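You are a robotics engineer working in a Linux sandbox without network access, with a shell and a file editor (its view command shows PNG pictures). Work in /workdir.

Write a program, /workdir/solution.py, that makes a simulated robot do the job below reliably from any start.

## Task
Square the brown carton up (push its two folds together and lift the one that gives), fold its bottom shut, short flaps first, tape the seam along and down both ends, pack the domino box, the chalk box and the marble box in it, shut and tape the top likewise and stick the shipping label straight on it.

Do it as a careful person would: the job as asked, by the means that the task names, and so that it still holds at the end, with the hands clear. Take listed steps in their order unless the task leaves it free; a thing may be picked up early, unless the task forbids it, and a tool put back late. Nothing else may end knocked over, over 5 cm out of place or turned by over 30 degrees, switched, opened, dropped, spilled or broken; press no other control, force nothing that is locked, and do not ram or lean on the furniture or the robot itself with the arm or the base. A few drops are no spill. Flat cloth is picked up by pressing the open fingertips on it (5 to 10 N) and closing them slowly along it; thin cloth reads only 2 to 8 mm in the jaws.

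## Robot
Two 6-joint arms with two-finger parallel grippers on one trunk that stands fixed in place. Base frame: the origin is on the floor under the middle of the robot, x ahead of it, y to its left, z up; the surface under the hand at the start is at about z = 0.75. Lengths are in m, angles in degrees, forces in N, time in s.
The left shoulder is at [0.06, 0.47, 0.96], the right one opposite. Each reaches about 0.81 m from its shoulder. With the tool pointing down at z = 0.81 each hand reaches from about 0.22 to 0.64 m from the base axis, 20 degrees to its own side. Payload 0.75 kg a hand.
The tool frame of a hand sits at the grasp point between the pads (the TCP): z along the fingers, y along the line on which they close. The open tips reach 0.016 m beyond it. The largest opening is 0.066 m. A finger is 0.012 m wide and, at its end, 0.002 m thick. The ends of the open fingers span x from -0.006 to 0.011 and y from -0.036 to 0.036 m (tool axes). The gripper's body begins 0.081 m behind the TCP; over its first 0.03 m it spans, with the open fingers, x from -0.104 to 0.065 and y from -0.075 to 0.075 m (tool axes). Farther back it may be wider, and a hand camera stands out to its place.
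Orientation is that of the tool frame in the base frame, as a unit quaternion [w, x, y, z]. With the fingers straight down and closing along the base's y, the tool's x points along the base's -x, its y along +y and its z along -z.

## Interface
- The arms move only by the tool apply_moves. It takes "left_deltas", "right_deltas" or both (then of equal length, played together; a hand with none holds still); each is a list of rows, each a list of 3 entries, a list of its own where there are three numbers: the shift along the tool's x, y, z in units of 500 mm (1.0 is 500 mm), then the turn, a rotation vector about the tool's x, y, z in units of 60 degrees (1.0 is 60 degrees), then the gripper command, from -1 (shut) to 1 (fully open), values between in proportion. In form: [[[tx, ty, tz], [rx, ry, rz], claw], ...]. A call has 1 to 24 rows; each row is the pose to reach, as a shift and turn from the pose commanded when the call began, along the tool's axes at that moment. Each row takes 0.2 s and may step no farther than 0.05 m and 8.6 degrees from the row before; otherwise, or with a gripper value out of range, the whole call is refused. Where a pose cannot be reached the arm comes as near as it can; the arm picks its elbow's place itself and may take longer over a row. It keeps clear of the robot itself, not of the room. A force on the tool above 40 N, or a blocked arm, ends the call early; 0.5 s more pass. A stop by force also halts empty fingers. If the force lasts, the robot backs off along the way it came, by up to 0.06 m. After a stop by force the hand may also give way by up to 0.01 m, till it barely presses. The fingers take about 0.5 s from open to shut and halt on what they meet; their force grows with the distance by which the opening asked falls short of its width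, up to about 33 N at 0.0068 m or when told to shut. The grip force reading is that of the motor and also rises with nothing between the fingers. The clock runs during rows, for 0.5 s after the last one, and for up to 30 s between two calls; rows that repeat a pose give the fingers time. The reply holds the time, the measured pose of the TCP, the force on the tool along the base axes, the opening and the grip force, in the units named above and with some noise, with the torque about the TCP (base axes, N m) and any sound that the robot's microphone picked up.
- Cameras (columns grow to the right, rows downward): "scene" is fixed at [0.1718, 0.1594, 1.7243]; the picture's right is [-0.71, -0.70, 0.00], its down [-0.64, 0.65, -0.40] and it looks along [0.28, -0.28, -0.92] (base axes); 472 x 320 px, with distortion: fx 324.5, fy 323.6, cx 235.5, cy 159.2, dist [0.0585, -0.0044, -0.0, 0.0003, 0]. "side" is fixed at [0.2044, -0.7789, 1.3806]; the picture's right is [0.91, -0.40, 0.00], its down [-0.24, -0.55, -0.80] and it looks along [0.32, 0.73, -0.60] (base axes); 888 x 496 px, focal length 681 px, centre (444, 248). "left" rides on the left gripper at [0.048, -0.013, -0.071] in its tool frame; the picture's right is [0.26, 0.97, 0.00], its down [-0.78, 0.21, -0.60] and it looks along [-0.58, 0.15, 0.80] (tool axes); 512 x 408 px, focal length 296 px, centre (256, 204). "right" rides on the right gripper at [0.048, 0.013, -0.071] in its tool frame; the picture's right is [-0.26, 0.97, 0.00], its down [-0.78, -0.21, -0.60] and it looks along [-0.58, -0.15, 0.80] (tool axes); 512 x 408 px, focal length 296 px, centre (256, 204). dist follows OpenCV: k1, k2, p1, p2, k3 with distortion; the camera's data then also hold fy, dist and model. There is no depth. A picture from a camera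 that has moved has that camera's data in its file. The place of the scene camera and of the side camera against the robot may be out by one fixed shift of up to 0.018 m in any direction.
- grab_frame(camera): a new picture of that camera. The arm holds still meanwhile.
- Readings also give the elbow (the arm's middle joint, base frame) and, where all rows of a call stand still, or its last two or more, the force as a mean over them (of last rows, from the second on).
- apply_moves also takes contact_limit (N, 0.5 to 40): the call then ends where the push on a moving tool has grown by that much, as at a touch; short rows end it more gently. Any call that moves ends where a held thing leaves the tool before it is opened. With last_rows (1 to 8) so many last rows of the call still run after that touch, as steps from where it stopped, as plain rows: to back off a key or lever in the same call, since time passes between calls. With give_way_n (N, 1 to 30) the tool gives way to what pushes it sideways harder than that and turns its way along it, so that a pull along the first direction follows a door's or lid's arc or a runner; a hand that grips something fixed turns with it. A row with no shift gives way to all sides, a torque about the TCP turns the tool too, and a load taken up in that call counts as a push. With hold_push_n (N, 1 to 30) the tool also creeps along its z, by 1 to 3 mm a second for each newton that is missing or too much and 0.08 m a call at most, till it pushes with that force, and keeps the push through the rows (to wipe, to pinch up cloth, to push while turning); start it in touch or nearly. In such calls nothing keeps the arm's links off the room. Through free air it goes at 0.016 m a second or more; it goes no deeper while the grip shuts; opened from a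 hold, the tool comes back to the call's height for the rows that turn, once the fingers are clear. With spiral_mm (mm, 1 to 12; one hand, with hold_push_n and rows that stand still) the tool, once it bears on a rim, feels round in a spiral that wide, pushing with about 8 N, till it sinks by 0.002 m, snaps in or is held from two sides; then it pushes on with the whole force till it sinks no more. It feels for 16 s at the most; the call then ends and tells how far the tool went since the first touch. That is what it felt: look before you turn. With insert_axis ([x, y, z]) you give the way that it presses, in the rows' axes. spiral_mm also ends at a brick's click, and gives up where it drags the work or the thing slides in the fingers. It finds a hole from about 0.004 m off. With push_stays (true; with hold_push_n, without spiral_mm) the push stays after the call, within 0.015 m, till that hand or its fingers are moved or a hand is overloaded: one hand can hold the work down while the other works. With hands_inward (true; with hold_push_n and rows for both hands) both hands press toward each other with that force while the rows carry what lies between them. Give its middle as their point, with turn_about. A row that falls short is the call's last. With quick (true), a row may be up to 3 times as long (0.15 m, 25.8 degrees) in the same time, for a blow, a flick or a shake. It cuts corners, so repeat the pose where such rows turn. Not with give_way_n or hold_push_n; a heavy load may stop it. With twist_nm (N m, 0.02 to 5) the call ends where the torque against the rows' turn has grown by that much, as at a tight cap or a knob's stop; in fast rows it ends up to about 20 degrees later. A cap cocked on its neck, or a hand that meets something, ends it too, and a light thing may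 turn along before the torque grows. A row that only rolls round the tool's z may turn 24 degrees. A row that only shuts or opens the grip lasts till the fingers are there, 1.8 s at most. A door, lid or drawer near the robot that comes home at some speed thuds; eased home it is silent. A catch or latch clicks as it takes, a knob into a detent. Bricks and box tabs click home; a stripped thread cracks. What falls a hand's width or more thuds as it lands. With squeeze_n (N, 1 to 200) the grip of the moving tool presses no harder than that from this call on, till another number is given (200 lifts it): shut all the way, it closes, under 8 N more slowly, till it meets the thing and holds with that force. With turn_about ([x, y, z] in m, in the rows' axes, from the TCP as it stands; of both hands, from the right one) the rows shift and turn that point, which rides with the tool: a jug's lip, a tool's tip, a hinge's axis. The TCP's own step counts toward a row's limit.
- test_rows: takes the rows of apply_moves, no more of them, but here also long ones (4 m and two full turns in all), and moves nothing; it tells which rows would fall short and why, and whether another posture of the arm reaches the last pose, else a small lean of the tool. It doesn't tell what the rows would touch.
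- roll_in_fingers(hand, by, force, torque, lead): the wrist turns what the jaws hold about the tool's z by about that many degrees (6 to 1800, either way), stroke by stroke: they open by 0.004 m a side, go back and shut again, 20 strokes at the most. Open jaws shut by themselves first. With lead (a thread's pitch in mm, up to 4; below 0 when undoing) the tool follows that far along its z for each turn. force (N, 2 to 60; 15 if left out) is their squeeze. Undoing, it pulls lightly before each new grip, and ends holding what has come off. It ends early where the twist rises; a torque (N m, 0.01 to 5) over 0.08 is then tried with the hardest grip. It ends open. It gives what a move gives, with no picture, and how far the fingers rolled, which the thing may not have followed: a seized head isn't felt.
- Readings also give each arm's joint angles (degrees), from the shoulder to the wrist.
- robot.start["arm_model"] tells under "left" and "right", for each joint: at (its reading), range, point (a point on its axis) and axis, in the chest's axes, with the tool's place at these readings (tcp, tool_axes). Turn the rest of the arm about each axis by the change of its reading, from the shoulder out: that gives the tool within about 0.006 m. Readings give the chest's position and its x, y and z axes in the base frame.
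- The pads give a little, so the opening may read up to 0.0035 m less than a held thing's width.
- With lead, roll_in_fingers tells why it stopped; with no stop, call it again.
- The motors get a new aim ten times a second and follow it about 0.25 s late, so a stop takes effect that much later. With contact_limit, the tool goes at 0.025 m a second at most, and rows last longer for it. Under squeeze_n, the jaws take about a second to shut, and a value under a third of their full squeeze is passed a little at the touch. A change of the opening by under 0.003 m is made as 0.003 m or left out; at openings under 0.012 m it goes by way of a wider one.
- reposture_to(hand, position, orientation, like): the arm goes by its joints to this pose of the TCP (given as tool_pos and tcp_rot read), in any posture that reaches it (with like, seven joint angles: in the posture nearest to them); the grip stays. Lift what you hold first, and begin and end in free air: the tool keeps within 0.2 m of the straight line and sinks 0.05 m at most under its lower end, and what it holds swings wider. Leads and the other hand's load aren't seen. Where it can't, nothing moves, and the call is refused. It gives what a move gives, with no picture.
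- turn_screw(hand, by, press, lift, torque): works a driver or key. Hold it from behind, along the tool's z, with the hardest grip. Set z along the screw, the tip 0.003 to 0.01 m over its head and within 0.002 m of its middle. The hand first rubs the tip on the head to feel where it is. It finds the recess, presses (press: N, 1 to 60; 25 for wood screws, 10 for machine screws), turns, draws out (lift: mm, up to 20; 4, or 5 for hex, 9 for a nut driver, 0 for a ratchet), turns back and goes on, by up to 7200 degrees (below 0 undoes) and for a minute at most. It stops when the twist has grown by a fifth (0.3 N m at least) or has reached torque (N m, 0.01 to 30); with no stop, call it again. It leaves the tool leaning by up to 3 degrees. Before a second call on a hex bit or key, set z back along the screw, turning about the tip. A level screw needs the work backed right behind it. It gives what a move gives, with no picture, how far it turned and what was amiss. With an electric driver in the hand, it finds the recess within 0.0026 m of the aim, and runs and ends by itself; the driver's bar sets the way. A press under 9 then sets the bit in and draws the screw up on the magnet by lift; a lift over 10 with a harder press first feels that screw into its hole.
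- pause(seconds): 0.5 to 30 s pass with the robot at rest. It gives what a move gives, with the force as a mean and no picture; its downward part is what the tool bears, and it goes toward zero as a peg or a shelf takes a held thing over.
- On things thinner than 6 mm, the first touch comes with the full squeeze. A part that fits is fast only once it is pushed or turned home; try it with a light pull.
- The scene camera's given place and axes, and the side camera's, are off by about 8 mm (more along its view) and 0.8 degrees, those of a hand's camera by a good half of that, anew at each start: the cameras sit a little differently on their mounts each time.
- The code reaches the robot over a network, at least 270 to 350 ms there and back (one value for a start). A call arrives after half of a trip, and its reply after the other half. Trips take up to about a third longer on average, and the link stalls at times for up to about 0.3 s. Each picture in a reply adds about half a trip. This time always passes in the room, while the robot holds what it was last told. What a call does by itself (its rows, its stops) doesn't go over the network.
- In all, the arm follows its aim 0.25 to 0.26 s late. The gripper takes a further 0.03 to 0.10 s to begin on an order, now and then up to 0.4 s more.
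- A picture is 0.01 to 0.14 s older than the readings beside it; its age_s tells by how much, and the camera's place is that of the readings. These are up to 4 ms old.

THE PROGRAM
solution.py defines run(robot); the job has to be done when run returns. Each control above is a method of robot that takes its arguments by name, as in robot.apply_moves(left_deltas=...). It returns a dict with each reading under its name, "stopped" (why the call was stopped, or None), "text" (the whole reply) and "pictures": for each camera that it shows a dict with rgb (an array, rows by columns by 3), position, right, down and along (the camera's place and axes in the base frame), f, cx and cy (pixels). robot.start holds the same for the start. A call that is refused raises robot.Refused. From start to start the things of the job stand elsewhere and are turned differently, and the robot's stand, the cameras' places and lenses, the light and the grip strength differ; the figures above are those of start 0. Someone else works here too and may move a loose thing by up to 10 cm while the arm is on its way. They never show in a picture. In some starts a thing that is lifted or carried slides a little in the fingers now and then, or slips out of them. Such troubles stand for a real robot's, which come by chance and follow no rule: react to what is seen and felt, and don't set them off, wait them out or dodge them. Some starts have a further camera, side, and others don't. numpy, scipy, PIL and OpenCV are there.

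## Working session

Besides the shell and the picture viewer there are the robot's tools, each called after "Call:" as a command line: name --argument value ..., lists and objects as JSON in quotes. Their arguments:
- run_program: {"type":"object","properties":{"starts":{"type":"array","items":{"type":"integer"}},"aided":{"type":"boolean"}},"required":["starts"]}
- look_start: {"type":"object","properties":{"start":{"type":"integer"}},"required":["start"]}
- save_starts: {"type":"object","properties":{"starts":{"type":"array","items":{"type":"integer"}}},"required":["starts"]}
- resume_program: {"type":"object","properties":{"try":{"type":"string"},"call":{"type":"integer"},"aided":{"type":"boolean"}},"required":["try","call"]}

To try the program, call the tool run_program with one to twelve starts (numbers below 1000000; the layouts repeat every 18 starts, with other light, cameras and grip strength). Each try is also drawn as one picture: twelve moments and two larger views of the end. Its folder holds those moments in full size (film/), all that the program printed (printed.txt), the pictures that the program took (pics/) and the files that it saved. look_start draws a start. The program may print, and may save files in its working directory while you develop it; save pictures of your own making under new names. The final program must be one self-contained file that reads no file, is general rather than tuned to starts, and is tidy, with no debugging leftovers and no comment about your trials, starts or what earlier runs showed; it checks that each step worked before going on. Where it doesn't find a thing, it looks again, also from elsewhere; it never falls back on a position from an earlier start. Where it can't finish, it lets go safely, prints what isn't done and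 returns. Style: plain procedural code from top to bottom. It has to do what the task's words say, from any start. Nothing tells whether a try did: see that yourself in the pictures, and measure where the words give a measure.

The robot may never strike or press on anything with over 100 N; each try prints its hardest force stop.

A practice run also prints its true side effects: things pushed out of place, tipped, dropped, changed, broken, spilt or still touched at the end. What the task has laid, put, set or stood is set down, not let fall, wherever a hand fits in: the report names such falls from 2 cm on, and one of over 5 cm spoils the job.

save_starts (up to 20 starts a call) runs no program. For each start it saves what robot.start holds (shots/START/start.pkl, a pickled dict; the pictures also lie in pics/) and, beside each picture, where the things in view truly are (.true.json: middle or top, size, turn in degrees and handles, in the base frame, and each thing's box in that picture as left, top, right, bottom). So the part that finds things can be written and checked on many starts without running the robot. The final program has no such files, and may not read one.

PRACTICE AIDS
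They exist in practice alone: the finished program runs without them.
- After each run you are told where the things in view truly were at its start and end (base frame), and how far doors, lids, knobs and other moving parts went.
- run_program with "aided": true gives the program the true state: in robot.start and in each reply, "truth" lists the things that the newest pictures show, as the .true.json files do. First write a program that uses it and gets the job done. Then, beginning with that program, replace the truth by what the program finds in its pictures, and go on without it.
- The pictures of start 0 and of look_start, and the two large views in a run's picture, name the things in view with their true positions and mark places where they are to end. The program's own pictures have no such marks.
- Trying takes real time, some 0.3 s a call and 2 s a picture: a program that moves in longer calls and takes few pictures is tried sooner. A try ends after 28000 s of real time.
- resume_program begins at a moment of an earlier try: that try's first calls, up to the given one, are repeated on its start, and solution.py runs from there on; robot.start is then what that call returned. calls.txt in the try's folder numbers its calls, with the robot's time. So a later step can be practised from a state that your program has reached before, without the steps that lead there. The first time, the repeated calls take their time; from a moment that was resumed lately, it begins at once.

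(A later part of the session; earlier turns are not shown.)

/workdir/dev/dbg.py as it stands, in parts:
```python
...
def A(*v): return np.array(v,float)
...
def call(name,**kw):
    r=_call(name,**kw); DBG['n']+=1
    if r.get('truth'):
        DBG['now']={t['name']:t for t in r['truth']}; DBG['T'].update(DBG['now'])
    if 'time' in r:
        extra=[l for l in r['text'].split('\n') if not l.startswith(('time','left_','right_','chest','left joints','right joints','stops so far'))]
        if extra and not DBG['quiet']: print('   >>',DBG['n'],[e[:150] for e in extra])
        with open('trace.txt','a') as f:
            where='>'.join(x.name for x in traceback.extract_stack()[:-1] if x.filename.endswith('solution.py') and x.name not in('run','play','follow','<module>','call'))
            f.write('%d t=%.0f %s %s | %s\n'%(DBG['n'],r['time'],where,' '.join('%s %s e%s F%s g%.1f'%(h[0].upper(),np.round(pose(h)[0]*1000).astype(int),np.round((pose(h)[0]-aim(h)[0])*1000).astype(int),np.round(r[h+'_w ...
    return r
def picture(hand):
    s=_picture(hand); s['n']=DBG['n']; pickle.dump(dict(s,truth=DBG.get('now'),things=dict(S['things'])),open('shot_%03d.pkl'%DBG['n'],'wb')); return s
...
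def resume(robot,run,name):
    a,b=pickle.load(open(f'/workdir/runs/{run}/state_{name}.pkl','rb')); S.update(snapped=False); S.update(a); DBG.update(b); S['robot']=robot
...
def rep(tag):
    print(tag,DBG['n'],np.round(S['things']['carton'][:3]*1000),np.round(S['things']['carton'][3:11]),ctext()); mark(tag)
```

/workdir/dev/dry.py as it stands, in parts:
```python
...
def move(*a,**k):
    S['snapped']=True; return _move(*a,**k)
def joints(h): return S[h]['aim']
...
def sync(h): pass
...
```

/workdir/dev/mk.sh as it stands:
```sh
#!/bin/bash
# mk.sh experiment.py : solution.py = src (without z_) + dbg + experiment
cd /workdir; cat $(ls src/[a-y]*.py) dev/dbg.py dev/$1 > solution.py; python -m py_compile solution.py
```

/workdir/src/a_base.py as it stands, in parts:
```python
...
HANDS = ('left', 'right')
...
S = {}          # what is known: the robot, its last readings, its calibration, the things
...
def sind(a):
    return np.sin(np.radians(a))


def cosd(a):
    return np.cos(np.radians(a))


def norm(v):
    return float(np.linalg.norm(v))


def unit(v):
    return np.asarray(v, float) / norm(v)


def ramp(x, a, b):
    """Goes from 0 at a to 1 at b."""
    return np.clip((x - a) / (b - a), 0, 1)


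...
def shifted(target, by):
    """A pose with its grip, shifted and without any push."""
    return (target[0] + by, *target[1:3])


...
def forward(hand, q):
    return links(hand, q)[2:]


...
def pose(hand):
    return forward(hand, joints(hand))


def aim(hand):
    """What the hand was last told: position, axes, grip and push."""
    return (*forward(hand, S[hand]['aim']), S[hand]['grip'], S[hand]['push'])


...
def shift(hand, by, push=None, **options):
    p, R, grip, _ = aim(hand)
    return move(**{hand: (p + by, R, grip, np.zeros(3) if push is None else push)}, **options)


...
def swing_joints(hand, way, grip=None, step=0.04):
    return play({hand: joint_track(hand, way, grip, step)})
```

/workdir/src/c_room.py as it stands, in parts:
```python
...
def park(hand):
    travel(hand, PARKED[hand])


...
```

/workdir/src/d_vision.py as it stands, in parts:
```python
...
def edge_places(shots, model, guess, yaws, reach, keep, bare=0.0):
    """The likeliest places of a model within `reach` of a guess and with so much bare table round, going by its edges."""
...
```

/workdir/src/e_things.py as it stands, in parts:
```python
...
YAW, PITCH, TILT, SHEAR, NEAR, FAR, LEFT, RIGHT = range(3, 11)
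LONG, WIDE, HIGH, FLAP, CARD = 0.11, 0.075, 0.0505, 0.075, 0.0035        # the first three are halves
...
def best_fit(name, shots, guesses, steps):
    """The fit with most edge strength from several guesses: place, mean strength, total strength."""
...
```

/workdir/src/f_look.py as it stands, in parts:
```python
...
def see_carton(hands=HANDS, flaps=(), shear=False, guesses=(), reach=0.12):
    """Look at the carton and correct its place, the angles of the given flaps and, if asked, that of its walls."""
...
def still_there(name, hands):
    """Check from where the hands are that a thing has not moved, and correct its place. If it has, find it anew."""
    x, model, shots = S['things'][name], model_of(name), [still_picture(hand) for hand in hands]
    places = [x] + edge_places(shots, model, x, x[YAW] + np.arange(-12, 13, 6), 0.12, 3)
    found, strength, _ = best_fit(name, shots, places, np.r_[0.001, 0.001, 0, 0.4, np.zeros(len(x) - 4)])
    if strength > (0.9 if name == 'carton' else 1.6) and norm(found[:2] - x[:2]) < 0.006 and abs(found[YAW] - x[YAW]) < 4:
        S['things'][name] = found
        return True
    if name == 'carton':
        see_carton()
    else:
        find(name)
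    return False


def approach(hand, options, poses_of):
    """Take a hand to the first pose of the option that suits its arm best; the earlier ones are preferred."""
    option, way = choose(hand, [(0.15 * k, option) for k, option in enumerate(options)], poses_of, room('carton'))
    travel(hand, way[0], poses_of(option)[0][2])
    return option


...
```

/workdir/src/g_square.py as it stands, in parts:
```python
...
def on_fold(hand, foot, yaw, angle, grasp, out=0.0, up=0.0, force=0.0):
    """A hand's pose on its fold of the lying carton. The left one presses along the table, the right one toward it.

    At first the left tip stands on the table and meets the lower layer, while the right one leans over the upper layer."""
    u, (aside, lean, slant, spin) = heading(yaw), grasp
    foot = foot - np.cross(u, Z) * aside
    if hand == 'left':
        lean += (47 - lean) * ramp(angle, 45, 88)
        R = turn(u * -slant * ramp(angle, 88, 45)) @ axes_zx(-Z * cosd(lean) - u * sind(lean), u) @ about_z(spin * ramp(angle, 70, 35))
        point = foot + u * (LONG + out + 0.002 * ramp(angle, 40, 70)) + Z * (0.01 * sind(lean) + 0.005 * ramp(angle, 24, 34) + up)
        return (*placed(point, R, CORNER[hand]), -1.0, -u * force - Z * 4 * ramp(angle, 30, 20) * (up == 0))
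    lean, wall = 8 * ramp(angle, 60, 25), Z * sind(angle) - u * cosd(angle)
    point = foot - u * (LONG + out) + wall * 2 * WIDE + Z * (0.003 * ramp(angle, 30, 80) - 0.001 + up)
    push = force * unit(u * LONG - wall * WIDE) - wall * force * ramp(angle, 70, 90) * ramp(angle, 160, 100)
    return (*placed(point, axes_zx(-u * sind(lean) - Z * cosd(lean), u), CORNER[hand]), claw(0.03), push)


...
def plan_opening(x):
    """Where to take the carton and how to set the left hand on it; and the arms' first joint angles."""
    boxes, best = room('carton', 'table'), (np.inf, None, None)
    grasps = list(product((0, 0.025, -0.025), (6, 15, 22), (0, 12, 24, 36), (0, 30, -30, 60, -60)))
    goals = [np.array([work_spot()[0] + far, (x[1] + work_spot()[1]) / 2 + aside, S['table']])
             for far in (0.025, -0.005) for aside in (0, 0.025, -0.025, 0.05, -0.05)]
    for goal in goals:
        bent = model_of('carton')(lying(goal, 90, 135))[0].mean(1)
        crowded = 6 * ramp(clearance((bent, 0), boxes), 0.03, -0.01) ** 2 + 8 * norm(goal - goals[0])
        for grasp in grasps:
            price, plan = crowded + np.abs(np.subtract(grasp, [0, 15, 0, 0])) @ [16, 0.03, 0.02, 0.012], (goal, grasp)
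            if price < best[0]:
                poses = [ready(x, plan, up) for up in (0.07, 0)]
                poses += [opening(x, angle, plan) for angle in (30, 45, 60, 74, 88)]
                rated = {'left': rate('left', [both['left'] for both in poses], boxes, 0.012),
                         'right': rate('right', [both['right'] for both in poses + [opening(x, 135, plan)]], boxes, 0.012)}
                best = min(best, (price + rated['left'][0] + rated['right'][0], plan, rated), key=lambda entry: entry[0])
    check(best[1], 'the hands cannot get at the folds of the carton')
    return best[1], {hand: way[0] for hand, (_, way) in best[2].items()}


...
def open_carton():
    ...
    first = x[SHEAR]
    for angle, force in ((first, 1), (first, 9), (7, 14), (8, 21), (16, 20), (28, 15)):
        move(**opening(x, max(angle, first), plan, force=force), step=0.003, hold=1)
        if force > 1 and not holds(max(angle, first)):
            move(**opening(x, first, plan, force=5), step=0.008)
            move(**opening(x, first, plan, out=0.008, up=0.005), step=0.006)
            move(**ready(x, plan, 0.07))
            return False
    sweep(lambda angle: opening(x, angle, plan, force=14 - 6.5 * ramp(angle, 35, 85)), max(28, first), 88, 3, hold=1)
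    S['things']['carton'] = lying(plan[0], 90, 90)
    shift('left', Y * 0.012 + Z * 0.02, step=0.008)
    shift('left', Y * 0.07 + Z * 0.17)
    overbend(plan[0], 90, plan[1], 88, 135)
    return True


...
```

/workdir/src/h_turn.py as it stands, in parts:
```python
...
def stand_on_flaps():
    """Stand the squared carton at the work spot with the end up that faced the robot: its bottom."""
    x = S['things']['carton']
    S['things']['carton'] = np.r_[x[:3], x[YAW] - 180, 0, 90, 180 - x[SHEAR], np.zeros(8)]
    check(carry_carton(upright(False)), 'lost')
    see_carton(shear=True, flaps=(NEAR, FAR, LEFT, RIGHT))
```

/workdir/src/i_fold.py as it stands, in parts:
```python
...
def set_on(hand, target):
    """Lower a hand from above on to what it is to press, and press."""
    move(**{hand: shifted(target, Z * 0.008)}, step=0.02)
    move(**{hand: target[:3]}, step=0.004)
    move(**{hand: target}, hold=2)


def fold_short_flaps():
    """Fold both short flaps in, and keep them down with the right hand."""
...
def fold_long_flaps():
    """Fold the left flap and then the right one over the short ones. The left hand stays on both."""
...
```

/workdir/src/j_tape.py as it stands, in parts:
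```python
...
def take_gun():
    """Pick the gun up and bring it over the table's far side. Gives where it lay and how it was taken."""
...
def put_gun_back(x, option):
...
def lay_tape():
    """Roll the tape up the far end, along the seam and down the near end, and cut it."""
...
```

View /workdir/runs/063_start2/film.png

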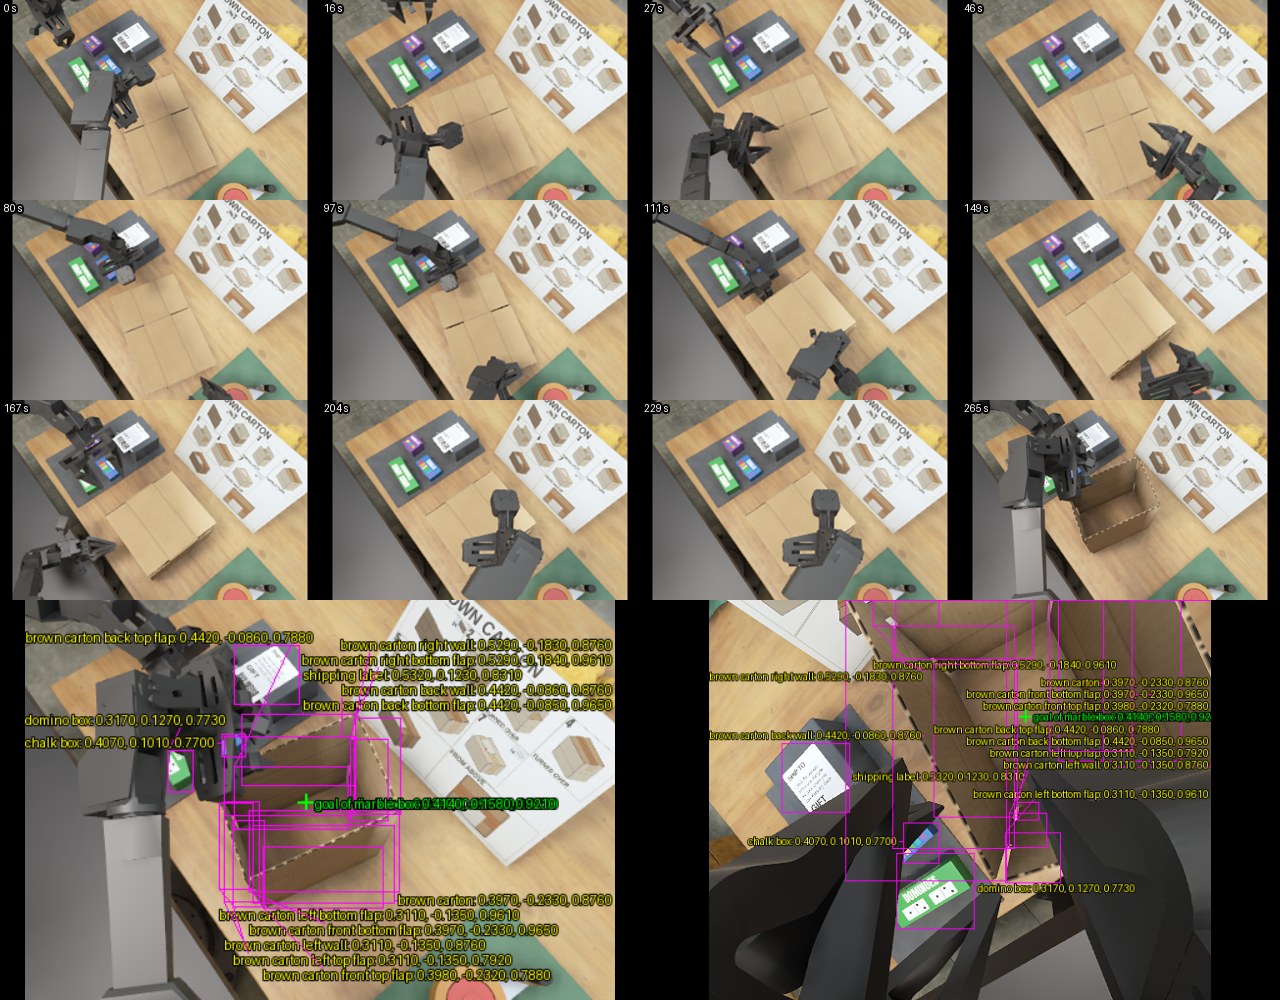

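```bash
cd /workdir && python - <<'E'
def sub(f,a,b):
    s=open(f).read(); assert a in s,(f,a); open(f,'w').write(s.replace(a,b))
sub('src/g_square.py','''    lean, wall = 8 * ramp(angle, 60, 25), Z * sind(angle) - u * cosd(angle)
    point = foot - u * (LONG + out) + wall * 2 * WIDE + Z * (0.003 * ramp(angle, 30, 80) - 0.001 + up)
    push = force * unit(u * LONG - wall * WIDE) - wall * force * ramp(angle, 70, 90) * ramp(angle, 160, 100)
''','''    part, wall = ramp(angle, 30, 70), Z * sind(angle) - u * cosd(angle)
    lean = 8 + 20 * part
    point = foot - u * (LONG + out + 0.009 * part) + wall * 2 * WIDE + Z * (0.001 * part - 0.001 + up)
    push = force * unit(u * LONG - wall * WIDE) - wall * force * ramp(angle, 60, 82) * ramp(angle, 160, 100)
''')
sub('src/g_square.py',"for angle in (30, 45, 60, 74, 88)]","for angle in (30, 45, 60, 72, 84)]")
sub('src/g_square.py',"force=14 - 6.5 * ramp(angle, 35, 85)), max(28, first), 88, 3, hold=1)","force=14 - 8 * ramp(angle, 35, 80)), max(28, first), 84, 3, hold=1)")
sub('src/g_square.py',"plan[1], 88, 135)","plan[1], 84, 135)")
sub('src/g_square.py',"lean += (47 - lean) * ramp(angle, 45, 88)","lean += (47 - lean) * ramp(angle, 45, 84)")
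sub('src/g_square.py',"ramp(angle, 88, 45)) @","ramp(angle, 84, 45)) @")
sub('src/g_square.py',"0.01 * sind(lean) + 0.005 * ramp(angle, 24, 34)","0.01 * sind(lean) + 0.003 * ramp(angle, 24, 34)")
sub('src/f_look.py','''    places = [x] + edge_places(shots, model, x, x[YAW] + np.arange(-12, 13, 6), 0.12, 3)
    found, strength, _ = best_fit(name, shots, places, np.r_[0.001, 0.001, 0, 0.4, np.zeros(len(x) - 4)])
    if strength > (0.9 if name == 'carton' else 1.6) and norm(found[:2] - x[:2]) < 0.006 and abs(found[YAW] - x[YAW]) < 4:
''','''    steps = np.r_[0.001, 0.001, 0, 0.4, np.zeros(len(x) - 4)]
    found, strength, _ = best_fit(name, shots, [x], steps)
    rival = best_fit(name, shots, edge_places(shots, model, x, x[YAW] + np.arange(-12, 13, 6), 0.1, 3), steps)[1]
    near = norm(found[:2] - x[:2]) < 0.008 and abs(found[YAW] - x[YAW]) < 5
    if near and strength > max(0.9 if name == 'carton' else 1.6, 0.85 * rival):
''')
sub('dev/dbg.py',"""            f.write('%d t=%.0f %s %s | %s\\n'%(""","""            if extra: f.write('      >> %s %s\\n'%([e[:200] for e in extra],[np.round(joints(h)).astype(int).tolist() for h in HANDS]))
            f.write('%d t=%.0f %s %s | %s\\n'%(""")
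sub('dev/dbg.py',"not in('run','play'","not in('run','stages','move','swing_joints','play'")
E
cat > dev/e46.py <<'E'
def stages():
    stand_on_flaps(); rep('stand')
    fold_short_flaps(); picture('left'); rep('short')
    fold_long_flaps(); picture('right'); rep('folded')
    taken=take_gun(); S['taken']=taken; picture('right'); rep('gun')
    lay_tape(); rep('taped')
    put_gun_back(*taken); rep('back')
    see_carton(HANDS,(LEFT,RIGHT)); rep('seen')
def run(robot):
    resume(robot,'063_start2','square')
    try: stages()
    except Failed as e: print('FAILED',e,[x.name for x in traceback.extract_tb(e.__traceback__)])
E
cat > dev/tr.sh <<'E'
#!/bin/bash
# tr.sh run from [to] : trace lines
awk -v a=$2 -v b=${3:-9999} '/^ +>>/{m=$0;next} $1>=a&&$1<=b&&$0!~/still_picture/{if(m)print m; print} {m=""}' /workdir/runs/$1/trace.txt | sed 's/\[ */[/g; s/  */ /g; s/[a-z_]*>\([a-z_]*>[a-z_]*\)/\1/g' | cut -c1-${4:-210}
E
bash dev/mk.sh e46.py
```

```text
(no output)
```

Call:
resume_program --try "063_start2" --call 65 --aided true

```text
start 2: the program ran to its end; ended at 359 s after 88 calls; force stops 0; side effects: parcel gun is still touched; picture: runs/064_start2/film.png
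truly, at the start (base frame, m): brown carton middle [0.44, -0.13, 0.752], turned -105.0 degrees; domino box middle [0.317, 0.127, 0.773], turned -94.0 degrees; brown carton inside top [0.397, -0.118, 0.828], turned -105.0 degrees; chalk box middle [0.407, 0.101, 0.77], turned -87.0 degrees; marble box middle [0.414, 0.21, 0.778], turned -83.0 degrees; shipping label middle [0.532, 0.123, 0.831], turned -91.0 degrees; brown carton front bottom flap middle [0.354, -0.106, 0.752], turned to 0.0 degrees (shut 90.0, open 0.0); brown carton left bottom flap middle [0.367, -0.073, 0.758], turned to 0.0 degrees (shut 90.0, open 0.0); brown carton back bottom flap middle [0.314, -0.251, 0.761], turned to 0.0 degrees (shut 90.0, open 0.0); brown carton left wall middle [0.449, -0.096, 0.758], turned to 2.0 degrees (shut 90.0, open 0.0); black packing board middle [0.433, 0.16, 0.753], turned -91.0 degrees; brown carton back wall middle [0.4, -0.274, 0.761], turned to 178.0 degrees (shut 90.0, open 0.0); brown carton left top flap middle [0.531, -0.118, 0.758], turned to 0.0 degrees (shut 90.0, open 0.0); brown carton front top flap middle [0.525, -0.153, 0.752], turned to 0.0 degrees (shut 90.0, open 0.0); label feeder middle [0.558, 0.123, 0.793], turned -91.0 degrees; brown carton back top flap middle [0.486, -0.298, 0.761], turned to 0.0 degrees (shut 90.0, open 0.0)
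truly, at the end (base frame, m): brown carton middle [0.323, -0.305, 0.876], turned -24.0 degrees; domino box middle [0.317, 0.127, 0.773], turned -94.0 degrees; brown carton inside top [0.354, -0.235, 0.921], turned -24.0 degrees; chalk box middle [0.407, 0.101, 0.77], turned -87.0 degrees; marble box middle [0.414, 0.21, 0.778], turned -83.0 degrees; shipping label middle [0.532, 0.123, 0.831], turned -91.0 degrees; red tape gun middle [0.216, -0.071, 1.037], turned -8.0 degrees; brown carton back wall middle [0.39, -0.167, 0.876], turned to 92.6 degrees (shut 90.0, open 0.0); brown carton back bottom flap middle [0.381, -0.188, 0.957], turned to 37.9 degrees (shut 90.0, open 0.0); brown carton back top flap middle [0.39, -0.167, 0.788], turned to 1.0 degrees (shut 90.0, open 0.0); brown carton left bottom flap middle [0.288, -0.208, 0.928], turned to 82.6 degrees (shut 90.0, open 0.0); brown carton right bottom flap middle [0.425, -0.264, 0.924], turned to 88.4 degrees (shut 90.0, open 0.0); brown carton left wall middle [0.254, -0.191, 0.876], turned to 87.4 degrees (shut 90.0, open 0.0); brown carton right wall middle [0.459, -0.281, 0.876], turned to 87.4 degrees (shut 90.0, open 0.0); brown carton left top flap middle [0.254, -0.191, 0.792], turned to 0.0 degrees (shut 90.0, open 0.0); brown carton right top flap middle [0.458, -0.28, 0.792], turned to 1.3 degrees (shut 90.0, open 0.0)
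truly, parts that move: brown carton front bottom flap turns from 90 (shut) to 0 (open) degrees: 0 at the start, -4.3 to 0.2 on the way, -1.2 at the end; brown carton left bottom flap turns from 90 (shut) to 0 (open) degrees: 0 at the start, 0 to 102.8 on the way, 82.6 at the end; brown carton back bottom flap turns from 90 (shut) to 0 (open) degrees: 0 at the start, -2.9 to 90.3 on the way, 37.9 at the end; brown carton left wall turns from 90 (shut) to 0 (open) degrees: 2 at the start, 2 to 135 on the way, 87.4 at the end; brown carton back wall turns from 90 (shut) to 0 (open) degrees: 178 at the start, 45 to 178 on the way, 92.6 at the end; brown carton left top flap turns from 90 (shut) to 0 (open) degrees: 0 at the start, 0 to 0 on the way, 0 at the end; brown carton front top flap turns from 90 (shut) to 0 (open) degrees: 0 at the start, -0.8 to 4.2 on the way, 3.3 at the end; brown carton back top flap turns from 90 (shut) to 0 (open) degrees: 0 at the start, -4.7 to 11.3 on the way, 1 at the end
stand 84 [ 389. -156.  882.] [-22.   0.   0.  94.   1.  -0.  -1.   2.] C[ 383 -154  876] y-22.0 up[  0 -90   0] th85 
short 94 [ 389. -156.  882.] [-22.   0.   0.  94.  90.  90.  -1.   2.] C[ 382 -156  876] y-23.6 up[  0 -90   0] th87 lbo=102 rbo=101
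folded 116 [ 389. -156.  882.] [-22.   0.   0.  94.  90.  90.  90.  90.] C[ 374 -215  877] y-21.4 up[  0 -90   0] th87 babo=34 bat=-2 lbo=82 rbo=88
gun 128 [ 389. -156.  882.] [-22.   0.   0.  94.  90.  90.  90.  90.] C[ 374 -215  876] y-21.4 up[  0 -90   0] th87 babo=37 bat=-3 ft=2 lbo=82 rbo=88
FAILED the tape is not cut ['run', 'stages', 'lay_tape', 'check']
```

```bash
cd /workdir; bash dev/tr.sh 064_start2 66 128 230
```

```text
66 t=147 carry_carton>reach_formake_room>park>travel L [324 326 1022] e[47 -42 16] F[5 -4 2] g65.5 | C[414 -207 828] y89.5 up[0 0 90] th92 
67 t=149 carry_carton>reach_formake_room>park>travel L [279 368 1005] e[1 -1 -2] F[4 -2 1] g65.5 | C[414 -207 828] y89.5 up[0 0 90] th92 
68 t=155 carry_carton>reach_for>travel R [228 -258 960] e[-31 -77 43] F[0 0 2] g40.0 | C[414 -207 829] y89.5 up[0 0 90] th92 
69 t=157 carry_carton>reach_for>travel R [259 -181 919] e[-1 1 1] F[2 -6 2] g40.0 | C[414 -207 829] y89.5 up[0 0 90] th92 
72 t=161 stand_on_flaps>carry_carton R [263 -170 918] e[0 1 0] F[0 -5 2] g40.0 | C[414 -207 829] y89.5 up[0 0 90] th92 
73 t=163 stand_on_flaps>carry_carton R [316 -196 910] e[-1 2 1] F[1 7 -4] g40.0 | C[414 -207 829] y89.5 up[0 0 90] th92 
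74 t=165 carry_carton>set_grip R [316 -196 912] e[0 2 3] F[0 3 0] g3.1 | C[415 -206 829] y89.5 up[0 0 90] th92 babo=-3
75 t=170 stand_on_flaps>carry_carton R [422 -87 991] e[0 1 5] F[1 2 3] g2.3 | C[384 -155 880] y-21.9 up[1 -88 1] th85 
76 t=172 stand_on_flaps>carry_carton R [422 -86 988] e[0 2 1] F[0 6 9] g2.3 | C[384 -155 878] y-22.2 up[1 -89 0] th85 
77 t=174 carry_carton>set_grip R [422 -88 985] e[0 0 -2] F[1 1 2] g30.4 | C[383 -154 876] y-22.0 up[0 -90 0] th85 
78 t=175 stand_on_flaps>carry_carton R [403 -81 1035] e[0 -1 3] F[0 -1 -4] g40.3 | C[383 -154 876] y-22.0 up[0 -90 0] th85 
79 t=181 see_carton>look>travel L [498 52 1020] e[0 1 -1] F[-9 5 0] g65.5 | C[383 -154 876] y-22.0 up[0 -90 0] th85 
82 t=186 see_carton>look>travel R [395 -279 1130] e[-1 1 0] F[8 4 4] g66.1 | C[383 -154 876] y-22.0 up[0 -90 0] th85 
85 t=192 approach>travel R [485 -179 1042] e[0 -1 -1] F[-8 -5 -4] g66.1 | C[383 -154 876] y-22.0 up[0 -90 0] th85 
86 t=198 approach>travel L [265 -63 1041] e[13 19 -9] F[0 2 3] g0.0 | C[383 -154 876] y-22.0 up[0 -90 0] th85 
87 t=200 approach>travel L [251 -82 1049] e[-1 0 -1] F[0 4 -1] g0.0 | C[383 -154 876] y-22.0 up[0 -90 0] th85 
88 t=201 fold_short_flaps L [270 -89 1000] e[0 0 0] F[1 -2 3] g0.0 R [483 -179 1005] e[-2 0 2] F[10 6 1] g66.1 | C[383 -154 876] y-22.0 up[0 -90 0] th85 
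89 t=207 fold_short_flaps>sweep L [329 -111 951] e[6 0 10] F[3 -4 7] g0.0 R [422 -154 956] e[0 1 8] F[1 2 5] g65.9 | C[384 -155 876] y-23.6 up[0 -90 0] th87 bat=2 lbo=86 rbo=90
90 t=208 fold_short_flaps>sweep L [323 -110 940] e[0 1 -1] F[3 -9 6] g0.0 R [422 -155 946] e[0 0 -2] F[1 2 6] g65.9 | C[383 -156 876] y-23.6 up[0 -90 0] th87 lbo=101 rbo=100
91 t=210 fold_short_flaps R [402 -146 940] e[0 -1 1] F[8 5 2] g65.9 | C[382 -156 876] y-23.6 up[0 -90 0] th87 lbo=102 rbo=99
92 t=212 fold_short_flaps R [383 -144 920] e[-1 -1 -3] F[7 5 2] g65.9 | C[382 -156 876] y-23.6 up[0 -90 0] th87 lbo=103 rbo=102
93 t=214 fold_short_flaps>shift L [256 -84 1029] e[-2 0 -1] F[2 -11 1] g0.0 | C[382 -156 876] y-23.6 up[0 -90 0] th87 lbo=102 rbo=101
95 t=220 approach>travel L [337 -57 1065] e[-1 -1 3] F[1 -2 2] g0.0 | C[382 -156 876] y-23.6 up[0 -90 0] th87 lbo=102 rbo=101
96 t=222 fold_long_flaps>set_on L [338 -56 1032] e[0 -1 2] F[0 -1 3] g0.0 | C[382 -156 876] y-23.6 up[0 -90 0] th87 lbo=102 rbo=100
97 t=223 fold_long_flaps>set_on L [338 -55 1023] e[0 0 1] F[1 -2 2] g0.0 | C[382 -156 876] y-23.6 up[0 -90 0] th87 lbo=102 rbo=100
98 t=224 fold_long_flaps>set_on L [338 -55 1022] e[0 0 0] F[0 1 7] g0.0 | C[382 -156 876] y-23.6 up[0 -90 0] th87 lbo=101 rbo=100
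99 t=228 fold_long_flaps>sweep L [314 -116 992] e[1 0 1] F[-2 8 8] g0.0 | C[384 -157 876] y-22.8 up[0 -90 0] th87 babo=52 lbo=102 rbo=100
100 t=231 fold_long_flaps R [388 -153 988] e[1 0 0] F[0 0 -5] g66.1 | C[402 -161 896] y-18.5 up[-12 -78 0] th87 babo=51 lbo=85 rbo=89
101 t=232 fold_long_flaps R [405 -162 1047] e[0 0 -1] F[-7 -5 -4] g66.1 | C[402 -161 896] y-18.5 up[-12 -78 0] th87 babo=52 lbo=85 rbo=89
102 t=236 fold_long_flaps>sweep L [318 -100 949] e[-10 -3 0] F[-5 -2 17] g0.0 | C[400 -133 904] y-23.0 up[-14 -74 -7] th87 babo=90 bat=11 lbo=98 rbo=90
103 t=239 approach>travel R [418 -245 1055] e[0 0 1] F[-7 -4 -4] g52.0 | C[410 -177 881] y-39.7 up[-2 -88 0] th88 babo=46 lbo=84 rbo=88
104 t=241 fold_long_flaps R [418 -245 1005] e[0 0 1] F[4 2 6] g51.8 | C[408 -180 876] y-42.1 up[0 -90 0] th88 babo=46 fbo=-4 lbo=84 rbo=89
105 t=247 fold_long_flaps>sweep R [443 -178 948] e[-1 1 -2] F[7 4 20] g51.8 | C[408 -179 876] y-42.0 up[0 -90 0] th87 babo=90 lbo=90 rbo=90
106 t=248 fold_long_flaps>sweep R [443 -178 948] e[-1 1 -2] F[6 4 20] g51.8 | C[408 -179 876] y-42.0 up[0 -90 0] th87 babo=90 lbo=90 rbo=90
107 t=249 fold_long_flaps>shift L [327 -95 937] e[-1 1 -61] F[4 -7 -22] g0.0 | C[408 -181 882] y-42.0 up[1 -87 -3] th87 babo=90 bat=-4 lbo=90 rbo=90
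 > ["left hand out of reach, approached as far as the arm can: row 10 (row 10: the arm can't take that pose from this posture; short by 0.015 m and 5.0 degrees)"] [[74, 32, 74, -61, -2, 56], [34, 29, 68, 8, 87, 55]]
108 t=253 approach>travel L [247 -195 1040] e[-63 -74 49] F[1 -3 -2] g43.9 | C[332 -224 915] y11.1 up[35 -55 1] th87 babo=41 lbo=83 rbo=88
109 t=255 approach>travel>sync | C[331 -224 915] y11.0 up[35 -55 1] th87 babo=41 lbo=83 rbo=88
110 t=256 approach>travel>sync | C[331 -224 915] y11.0 up[35 -55 1] th87 babo=41 lbo=83 rbo=88
111 t=261 approach>travel L [308 -121 992] e[-2 0 0] F[-3 7 -1] g43.9 | C[373 -209 876] y-23.3 up[0 -90 0] th87 babo=41 lbo=83 rbo=88
112 t=262 fold_long_flaps>set_on L [310 -120 962] e[1 1 2] F[0 -2 3] g43.9 | C[374 -209 876] y-23.5 up[0 -90 0] th87 babo=41 lbo=83 rbo=88
113 t=263 fold_long_flaps>set_on L [312 -121 959] e[2 0 7] F[1 -1 5] g44.1 | C[373 -211 876] y-23.4 up[0 -90 0] th87 babo=42 lbo=83 rbo=88
114 t=265 fold_long_flaps>set_on L [312 -118 946] e[3 3 -5] F[0 4 17] g44.3 | C[374 -215 876] y-21.5 up[0 -90 0] th87 babo=40 bat=-2 lbo=83 rbo=88
115 t=266 fold_long_flaps>shift R [443 -179 1065] e[-1 0 14] F[0 -1 -1] g52.0 | C[374 -215 877] y-21.4 up[0 -90 0] th87 babo=34 bat=-2 lbo=82 rbo=88
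117 t=272 reach_for>travel R [390 -561 894] e[6 4 9] F[7 -2 -1] g49.0 | C[374 -215 876] y-21.4 up[0 -90 0] th87 babo=35 bat=-2 lbo=82 rbo=88
120 t=275 take_gun R [388 -560 893] e[4 4 9] F[-1 0 1] g49.0 | C[374 -215 876] y-21.4 up[0 -90 0] th87 babo=36 bat=-2 lbo=82 rbo=88
121 t=277 take_gun R [396 -556 794] e[12 8 9] F[2 0 3] g49.0 | C[374 -215 876] y-21.4 up[0 -90 0] th87 babo=36 bat=-2 lbo=82 rbo=88 G piv4 inp-0 tool[167 38 19] carton[-309 -249 -92]
122 t=280 take_gun>set_grip R [395 -556 794] e[11 8 9] F[3 1 3] g22.0 | C[374 -215 876] y-21.4 up[0 -90 0] th87 babo=36 bat=-2 lbo=82 rbo=88 G piv3 inp2 tool[165 39 19] carton[-309 -253 -93]
123 t=284 take_gun R [435 -541 905] e[5 2 9] F[0 0 -3] g21.8 | C[374 -215 876] y-21.4 up[0 -90 0] th87 babo=36 bat=-2 lbo=82 rbo=88 G piv4 inp0 tool[170 39 17] carton[-311 -251 -82]
124 t=286 take_gun R [411 -538 1020] e[0 -1 11] F[6 -4 -8] g21.8 | C[374 -215 876] y-21.4 up[0 -90 0] th87 babo=37 bat=-3 ft=2 lbo=82 rbo=88 G piv4 inp0 tool[169 39 17] carton[-307 -255 64]
125 t=291 take_gun R [499 -432 1125] e[-10 -90 -128] F[0 -1 -7] g21.8 | C[374 -215 876] y-21.4 up[0 -90 0] th87 babo=37 bat=-3 ft=2 lbo=82 rbo=88 G piv5 inp-0 tool[174 28 17] carton[-152 -11 343]
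 > ["right hand out of reach, approached as far as the arm can: row 18 (row 18: the arm can't take that pose from this posture; short by 0.017 m and 5.0 degrees)"] [[70, 34, 73, -18, 31, 26], [-2, -14, 102, 27, 2, -25]]
126 t=296 take_gun R [543 -482 1280] e[34 -140 26] F[2 2 -8] g21.8 | C[374 -215 876] y-21.4 up[0 -90 0] th87 babo=37 bat=-3 ft=2 lbo=82 rbo=88 G piv5 inp0 tool[176 35 15] carton[-258 -141 229]
127 t=297 take_gun>sync | C[374 -215 876] y-21.4 up[0 -90 0] th87 babo=37 bat=-3 ft=2 lbo=82 rbo=88 G piv5 inp-0 tool[178 34 15] carton[-258 -141 221]
```

```bash
cd /workdir && cat > dev/e47.py <<'E'
def reposture(hand,q):
    arm=S[hand]; reading=q-arm['offset']; p,R=forward(hand,reading); x,y,z,w=Rotation.from_matrix(R).as_quat()
    r=call('reposture_to',hand=hand,position=p.tolist(),orientation=[w,x,y,z],like=np.insert(reading,2,0).tolist())
    arm.update(command=(p,R),aim=q,way=np.zeros(6)); print(r['text'][-300:] if r['stopped'] else '')
def st(tag): print(tag,'t %.1f'%S['read']['time'],*['%s q%s e%s F%s'%(h[0],np.round(joints(h)).astype(int),np.round((pose(h)[0]-aim(h)[0])*1000),S['read'][h+'_wrist_force']) for h in HANDS])
def run(robot):
    resume(robot,'063_start2','square'); park('left')
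    P=(A(.33,-.39,S['table']+.016),np.diag([-1.,1,-1]),-1.0)
    approach('right',[0],lambda _:[shifted(P,Z*.2),P]); set_on('right',(*P,-Z*12)); st('press')
    swing_joints('left',[A(0,-12,102,0,16,0)]); st('L moved')
    reposture('left',A(0,-12,102,0,-16,0)); st('L flipped')
    call('pause',seconds=1); st('pause')
    swing_joints('left',[A(0,-12,102,-40,-40,30)]); st('L moved')
    shift('right',Z*.05,hold=2); st('R up')
    sync('right'); move(right=shifted(P,Z*.02)); set_on('right',(*P,-Z*12)); st('press')
    swing_joints('left',[A(0,-12,102,-40,-18,30)]); reposture('left',A(0,-12,102,-40,18,30)); st('L flipped')
    shift('right',Z*.05,hold=2); st('R up')
    sync('right'); move(right=shifted(P,Z*.02)); set_on('right',(*P,-Z*12)); st('press')
    r=call('apply_moves',left_deltas=[[[0,0,.08*k],[0,0,0],1] for k in range(1,9)]); st('L too far')
    shift('right',Z*.05,hold=2); st('R up')
E
bash dev/mk.sh e47.py
```

```text
(no output)
```

Call:
resume_program --try "063_start2" --call 65

```text
start 2: the program ran to its end; ended at 206 s after 37 calls; force stops 11, the hardest at 64 N; side effects: none; picture: runs/065_start2/film.png
truly, at the start (base frame, m): brown carton middle [0.44, -0.13, 0.752], turned -105.0 degrees; domino box middle [0.317, 0.127, 0.773], turned -94.0 degrees; brown carton inside top [0.397, -0.118, 0.828], turned -105.0 degrees; chalk box middle [0.407, 0.101, 0.77], turned -87.0 degrees; marble box middle [0.414, 0.21, 0.778], turned -83.0 degrees; shipping label middle [0.532, 0.123, 0.831], turned -91.0 degrees; brown carton front bottom flap middle [0.354, -0.106, 0.752], turned to 0.0 degrees (shut 90.0, open 0.0); brown carton left bottom flap middle [0.367, -0.073, 0.758], turned to 0.0 degrees (shut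 90.0, open 0.0); brown carton back bottom flap middle [0.314, -0.251, 0.761], turned to 0.0 degrees (shut 90.0, open 0.0); brown carton left wall middle [0.449, -0.096, 0.758], turned to 2.0 degrees (shut 90.0, open 0.0); black packing board middle [0.433, 0.16, 0.753], turned -91.0 degrees; brown carton back wall middle [0.4, -0.274, 0.761], turned to 178.0 degrees (shut 90.0, open 0.0); brown carton left top flap middle [0.531, -0.118, 0.758], turned to 0.0 degrees (shut 90.0, open 0.0); brown carton front top flap middle [0.525, -0.153, 0.752], turned to 0.0 degrees (shut 90.0, open 0.0); label feeder middle [0.558, 0.123, 0.793], turned -91.0 degrees; brown carton back top flap middle [0.486, -0.298, 0.761], turned to 0.0 degrees (shut 90.0, open 0.0)
truly, at the end (base frame, m): brown carton middle [0.447, -0.202, 0.752], turned -85.0 degrees; domino box middle [0.317, 0.127, 0.773], turned -94.0 degrees; chalk box middle [0.407, 0.101, 0.77], turned -87.0 degrees; marble box middle [0.414, 0.21, 0.778], turned -83.0 degrees; shipping label middle [0.532, 0.123, 0.831], turned -91.0 degrees; brown carton right bottom flap middle [0.372, -0.318, 0.829], turned to -0.4 degrees (shut 90.0, open 0.0); brown carton right wall middle [0.457, -0.311, 0.829], turned to 91.7 degrees (shut 90.0, open 0.0); brown carton back bottom flap middle [0.358, -0.205, 0.904], turned to 1.5 degrees (shut 90.0, open 0.0); brown carton front bottom flap middle [0.359, -0.209, 0.752], turned to 0.9 degrees (shut 90.0, open 0.0); brown carton back wall middle [0.447, -0.197, 0.905], turned to 88.3 degrees (shut 90.0, open 0.0); red tape gun middle [0.419, -0.539, 0.785], turned 11.0 degrees; brown carton right top flap middle [0.541, -0.303, 0.829], turned to -0.0 degrees (shut 90.0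, open 0.0); green side board middle [0.42, -0.553, 0.753], turned -89.0 degrees; brown carton back top flap middle [0.535, -0.189, 0.905], turned to 0.1 degrees (shut 90.0, open 0.0); brown carton left bottom flap middle [0.353, -0.095, 0.829], turned to 0.0 degrees (shut 90.0, open 0.0); brown carton front top flap middle [0.536, -0.194, 0.752], turned to 0.5 degrees (shut 90.0, open 0.0)
truly, parts that move: brown carton front bottom flap turns from 90 (shut) to 0 (open) degrees: 0 at the start, 0 to 5.3 on the way, 0.9 at the end; brown carton left bottom flap turns from 90 (shut) to 0 (open) degrees: 0 at the start, 0 to 0 on the way, 0 at the end; brown carton back bottom flap turns from 90 (shut) to 0 (open) degrees: 0 at the start, 0 to 12.2 on the way, 1.5 at the end; brown carton left wall turns from 90 (shut) to 0 (open) degrees: 2 at the start, 2 to 91.7 on the way, 91.7 at the end; brown carton back wall turns from 90 (shut) to 0 (open) degrees: 178 at the start, 80.8 to 178 on the way, 88.3 at the end; brown carton left top flap turns from 90 (shut) to 0 (open) degrees: 0 at the start, 0 to 0 on the way, 0 at the end; brown carton front top flap turns from 90 (shut) to 0 (open) degrees: 0 at the start, 0 to 0.5 on the way, 0.5 at the end; brown carton back top flap turns from 90 (shut) to 0 (open) degrees: 0 at the start, 0 to 0.1 on the way, 0.1 at the end
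press t 162.2 l q[ 25 -25 125   0  75  20] e[ 0.  1. -2.] F[-0.4, -0.9, -0.1] r q[ 19   6 135   3  33  12] e[ 0. -0.  0.] F[-0.4, 0.5, 5.1]
L moved t 165.1 l q[  1 -11 102  -2  16   2] e[ 3. -3. -5.] F[-6.4, -0.4, -2.5] r q[ 19   6 135   3  33  12] e[-0. -0. -0.] F[-1.2, 0.7, 6.7]

L flipped t 166.7 l q[  0 -11 102   0 -16   0] e[ 6. -1. -9.] F[3.5, -0.8, 2.1] r q[ 19   6 135   3  33  12] e[-0.  0. -0.] F[-1.2, -0.1, 6.9]
pause t 168.6 l q[  0 -11 102  -1 -16   0] e[ 6. -1. -9.] F[1.4, -0.5, 1.8] r q[ 19   6 135   3  33  12] e[-0.  0. -0.] F[-1.4, 0.1, 6.7]
L moved t 170.4 l q[  0 -12 102 -40 -40  30] e[ 1.  2. -1.] F[2.5, -0.6, -0.8] r q[ 19   6 135   3  33  12] e[-1. -0. -0.] F[-0.6, -0.4, 6.4]
R up t 172.1 l q[  0 -12 102 -41 -40  31] e[-0.  0. -0.] F[2.8, -0.4, -0.7] r q[ 19  -2 132   2  44  13] e[1. 0. 1.] F[-0.9, -1.0, -4.1]
press t 184.2 l q[  0 -12 102 -41 -40  30] e[-1.  1.  1.] F[-0.4, 0.6, 0.2] r q[ 18   6 135   3  31  12] e[ 0. -0.  0.] F[0.1, 0.4, 6.9]

L flipped t 187.4 l q[  0 -12 102 -40  18  30] e[ 0. -2. -1.] F[-0.7, -0.1, 0.1] r q[ 18   6 135   3  31  13] e[ 0. -0.  0.] F[-0.5, -0.3, 6.5]
R up t 189.1 l q[  0 -12 102 -40  18  30] e[ 0. -0. -2.] F[-2.1, 0.7, 0.3] r q[ 18  -2 132   2  42  14] e[ 0.  0. -0.] F[-0.4, 1.0, -4.3]
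press t 201.4 l q[  0 -12 102 -39  18  30] e[ 1. -0. -3.] F[0.4, 0.8, -0.3] r q[ 18   6 136   3  29  13] e[-0.  0.  0.] F[-1.0, 0.4, 5.3]
L too far t 204.1 l q[ -6  54  14 -10  36  -2] e[257.  57. -64.] F[-4.1, -0.3, -0.2] r q[ 18   6 136   3  29  12] e[-0.  0.  0.] F[0.8, -0.3, 5.2]
R up t 205.7 l q[ -6  55  13 -10  37  -2] e[257.  58. -69.] F[-3.0, -0.3, 0.8] r q[ 18  -2 133   2  41  13] e[-1. -1.  0.] F[0.5, -0.3, -5.3]
```

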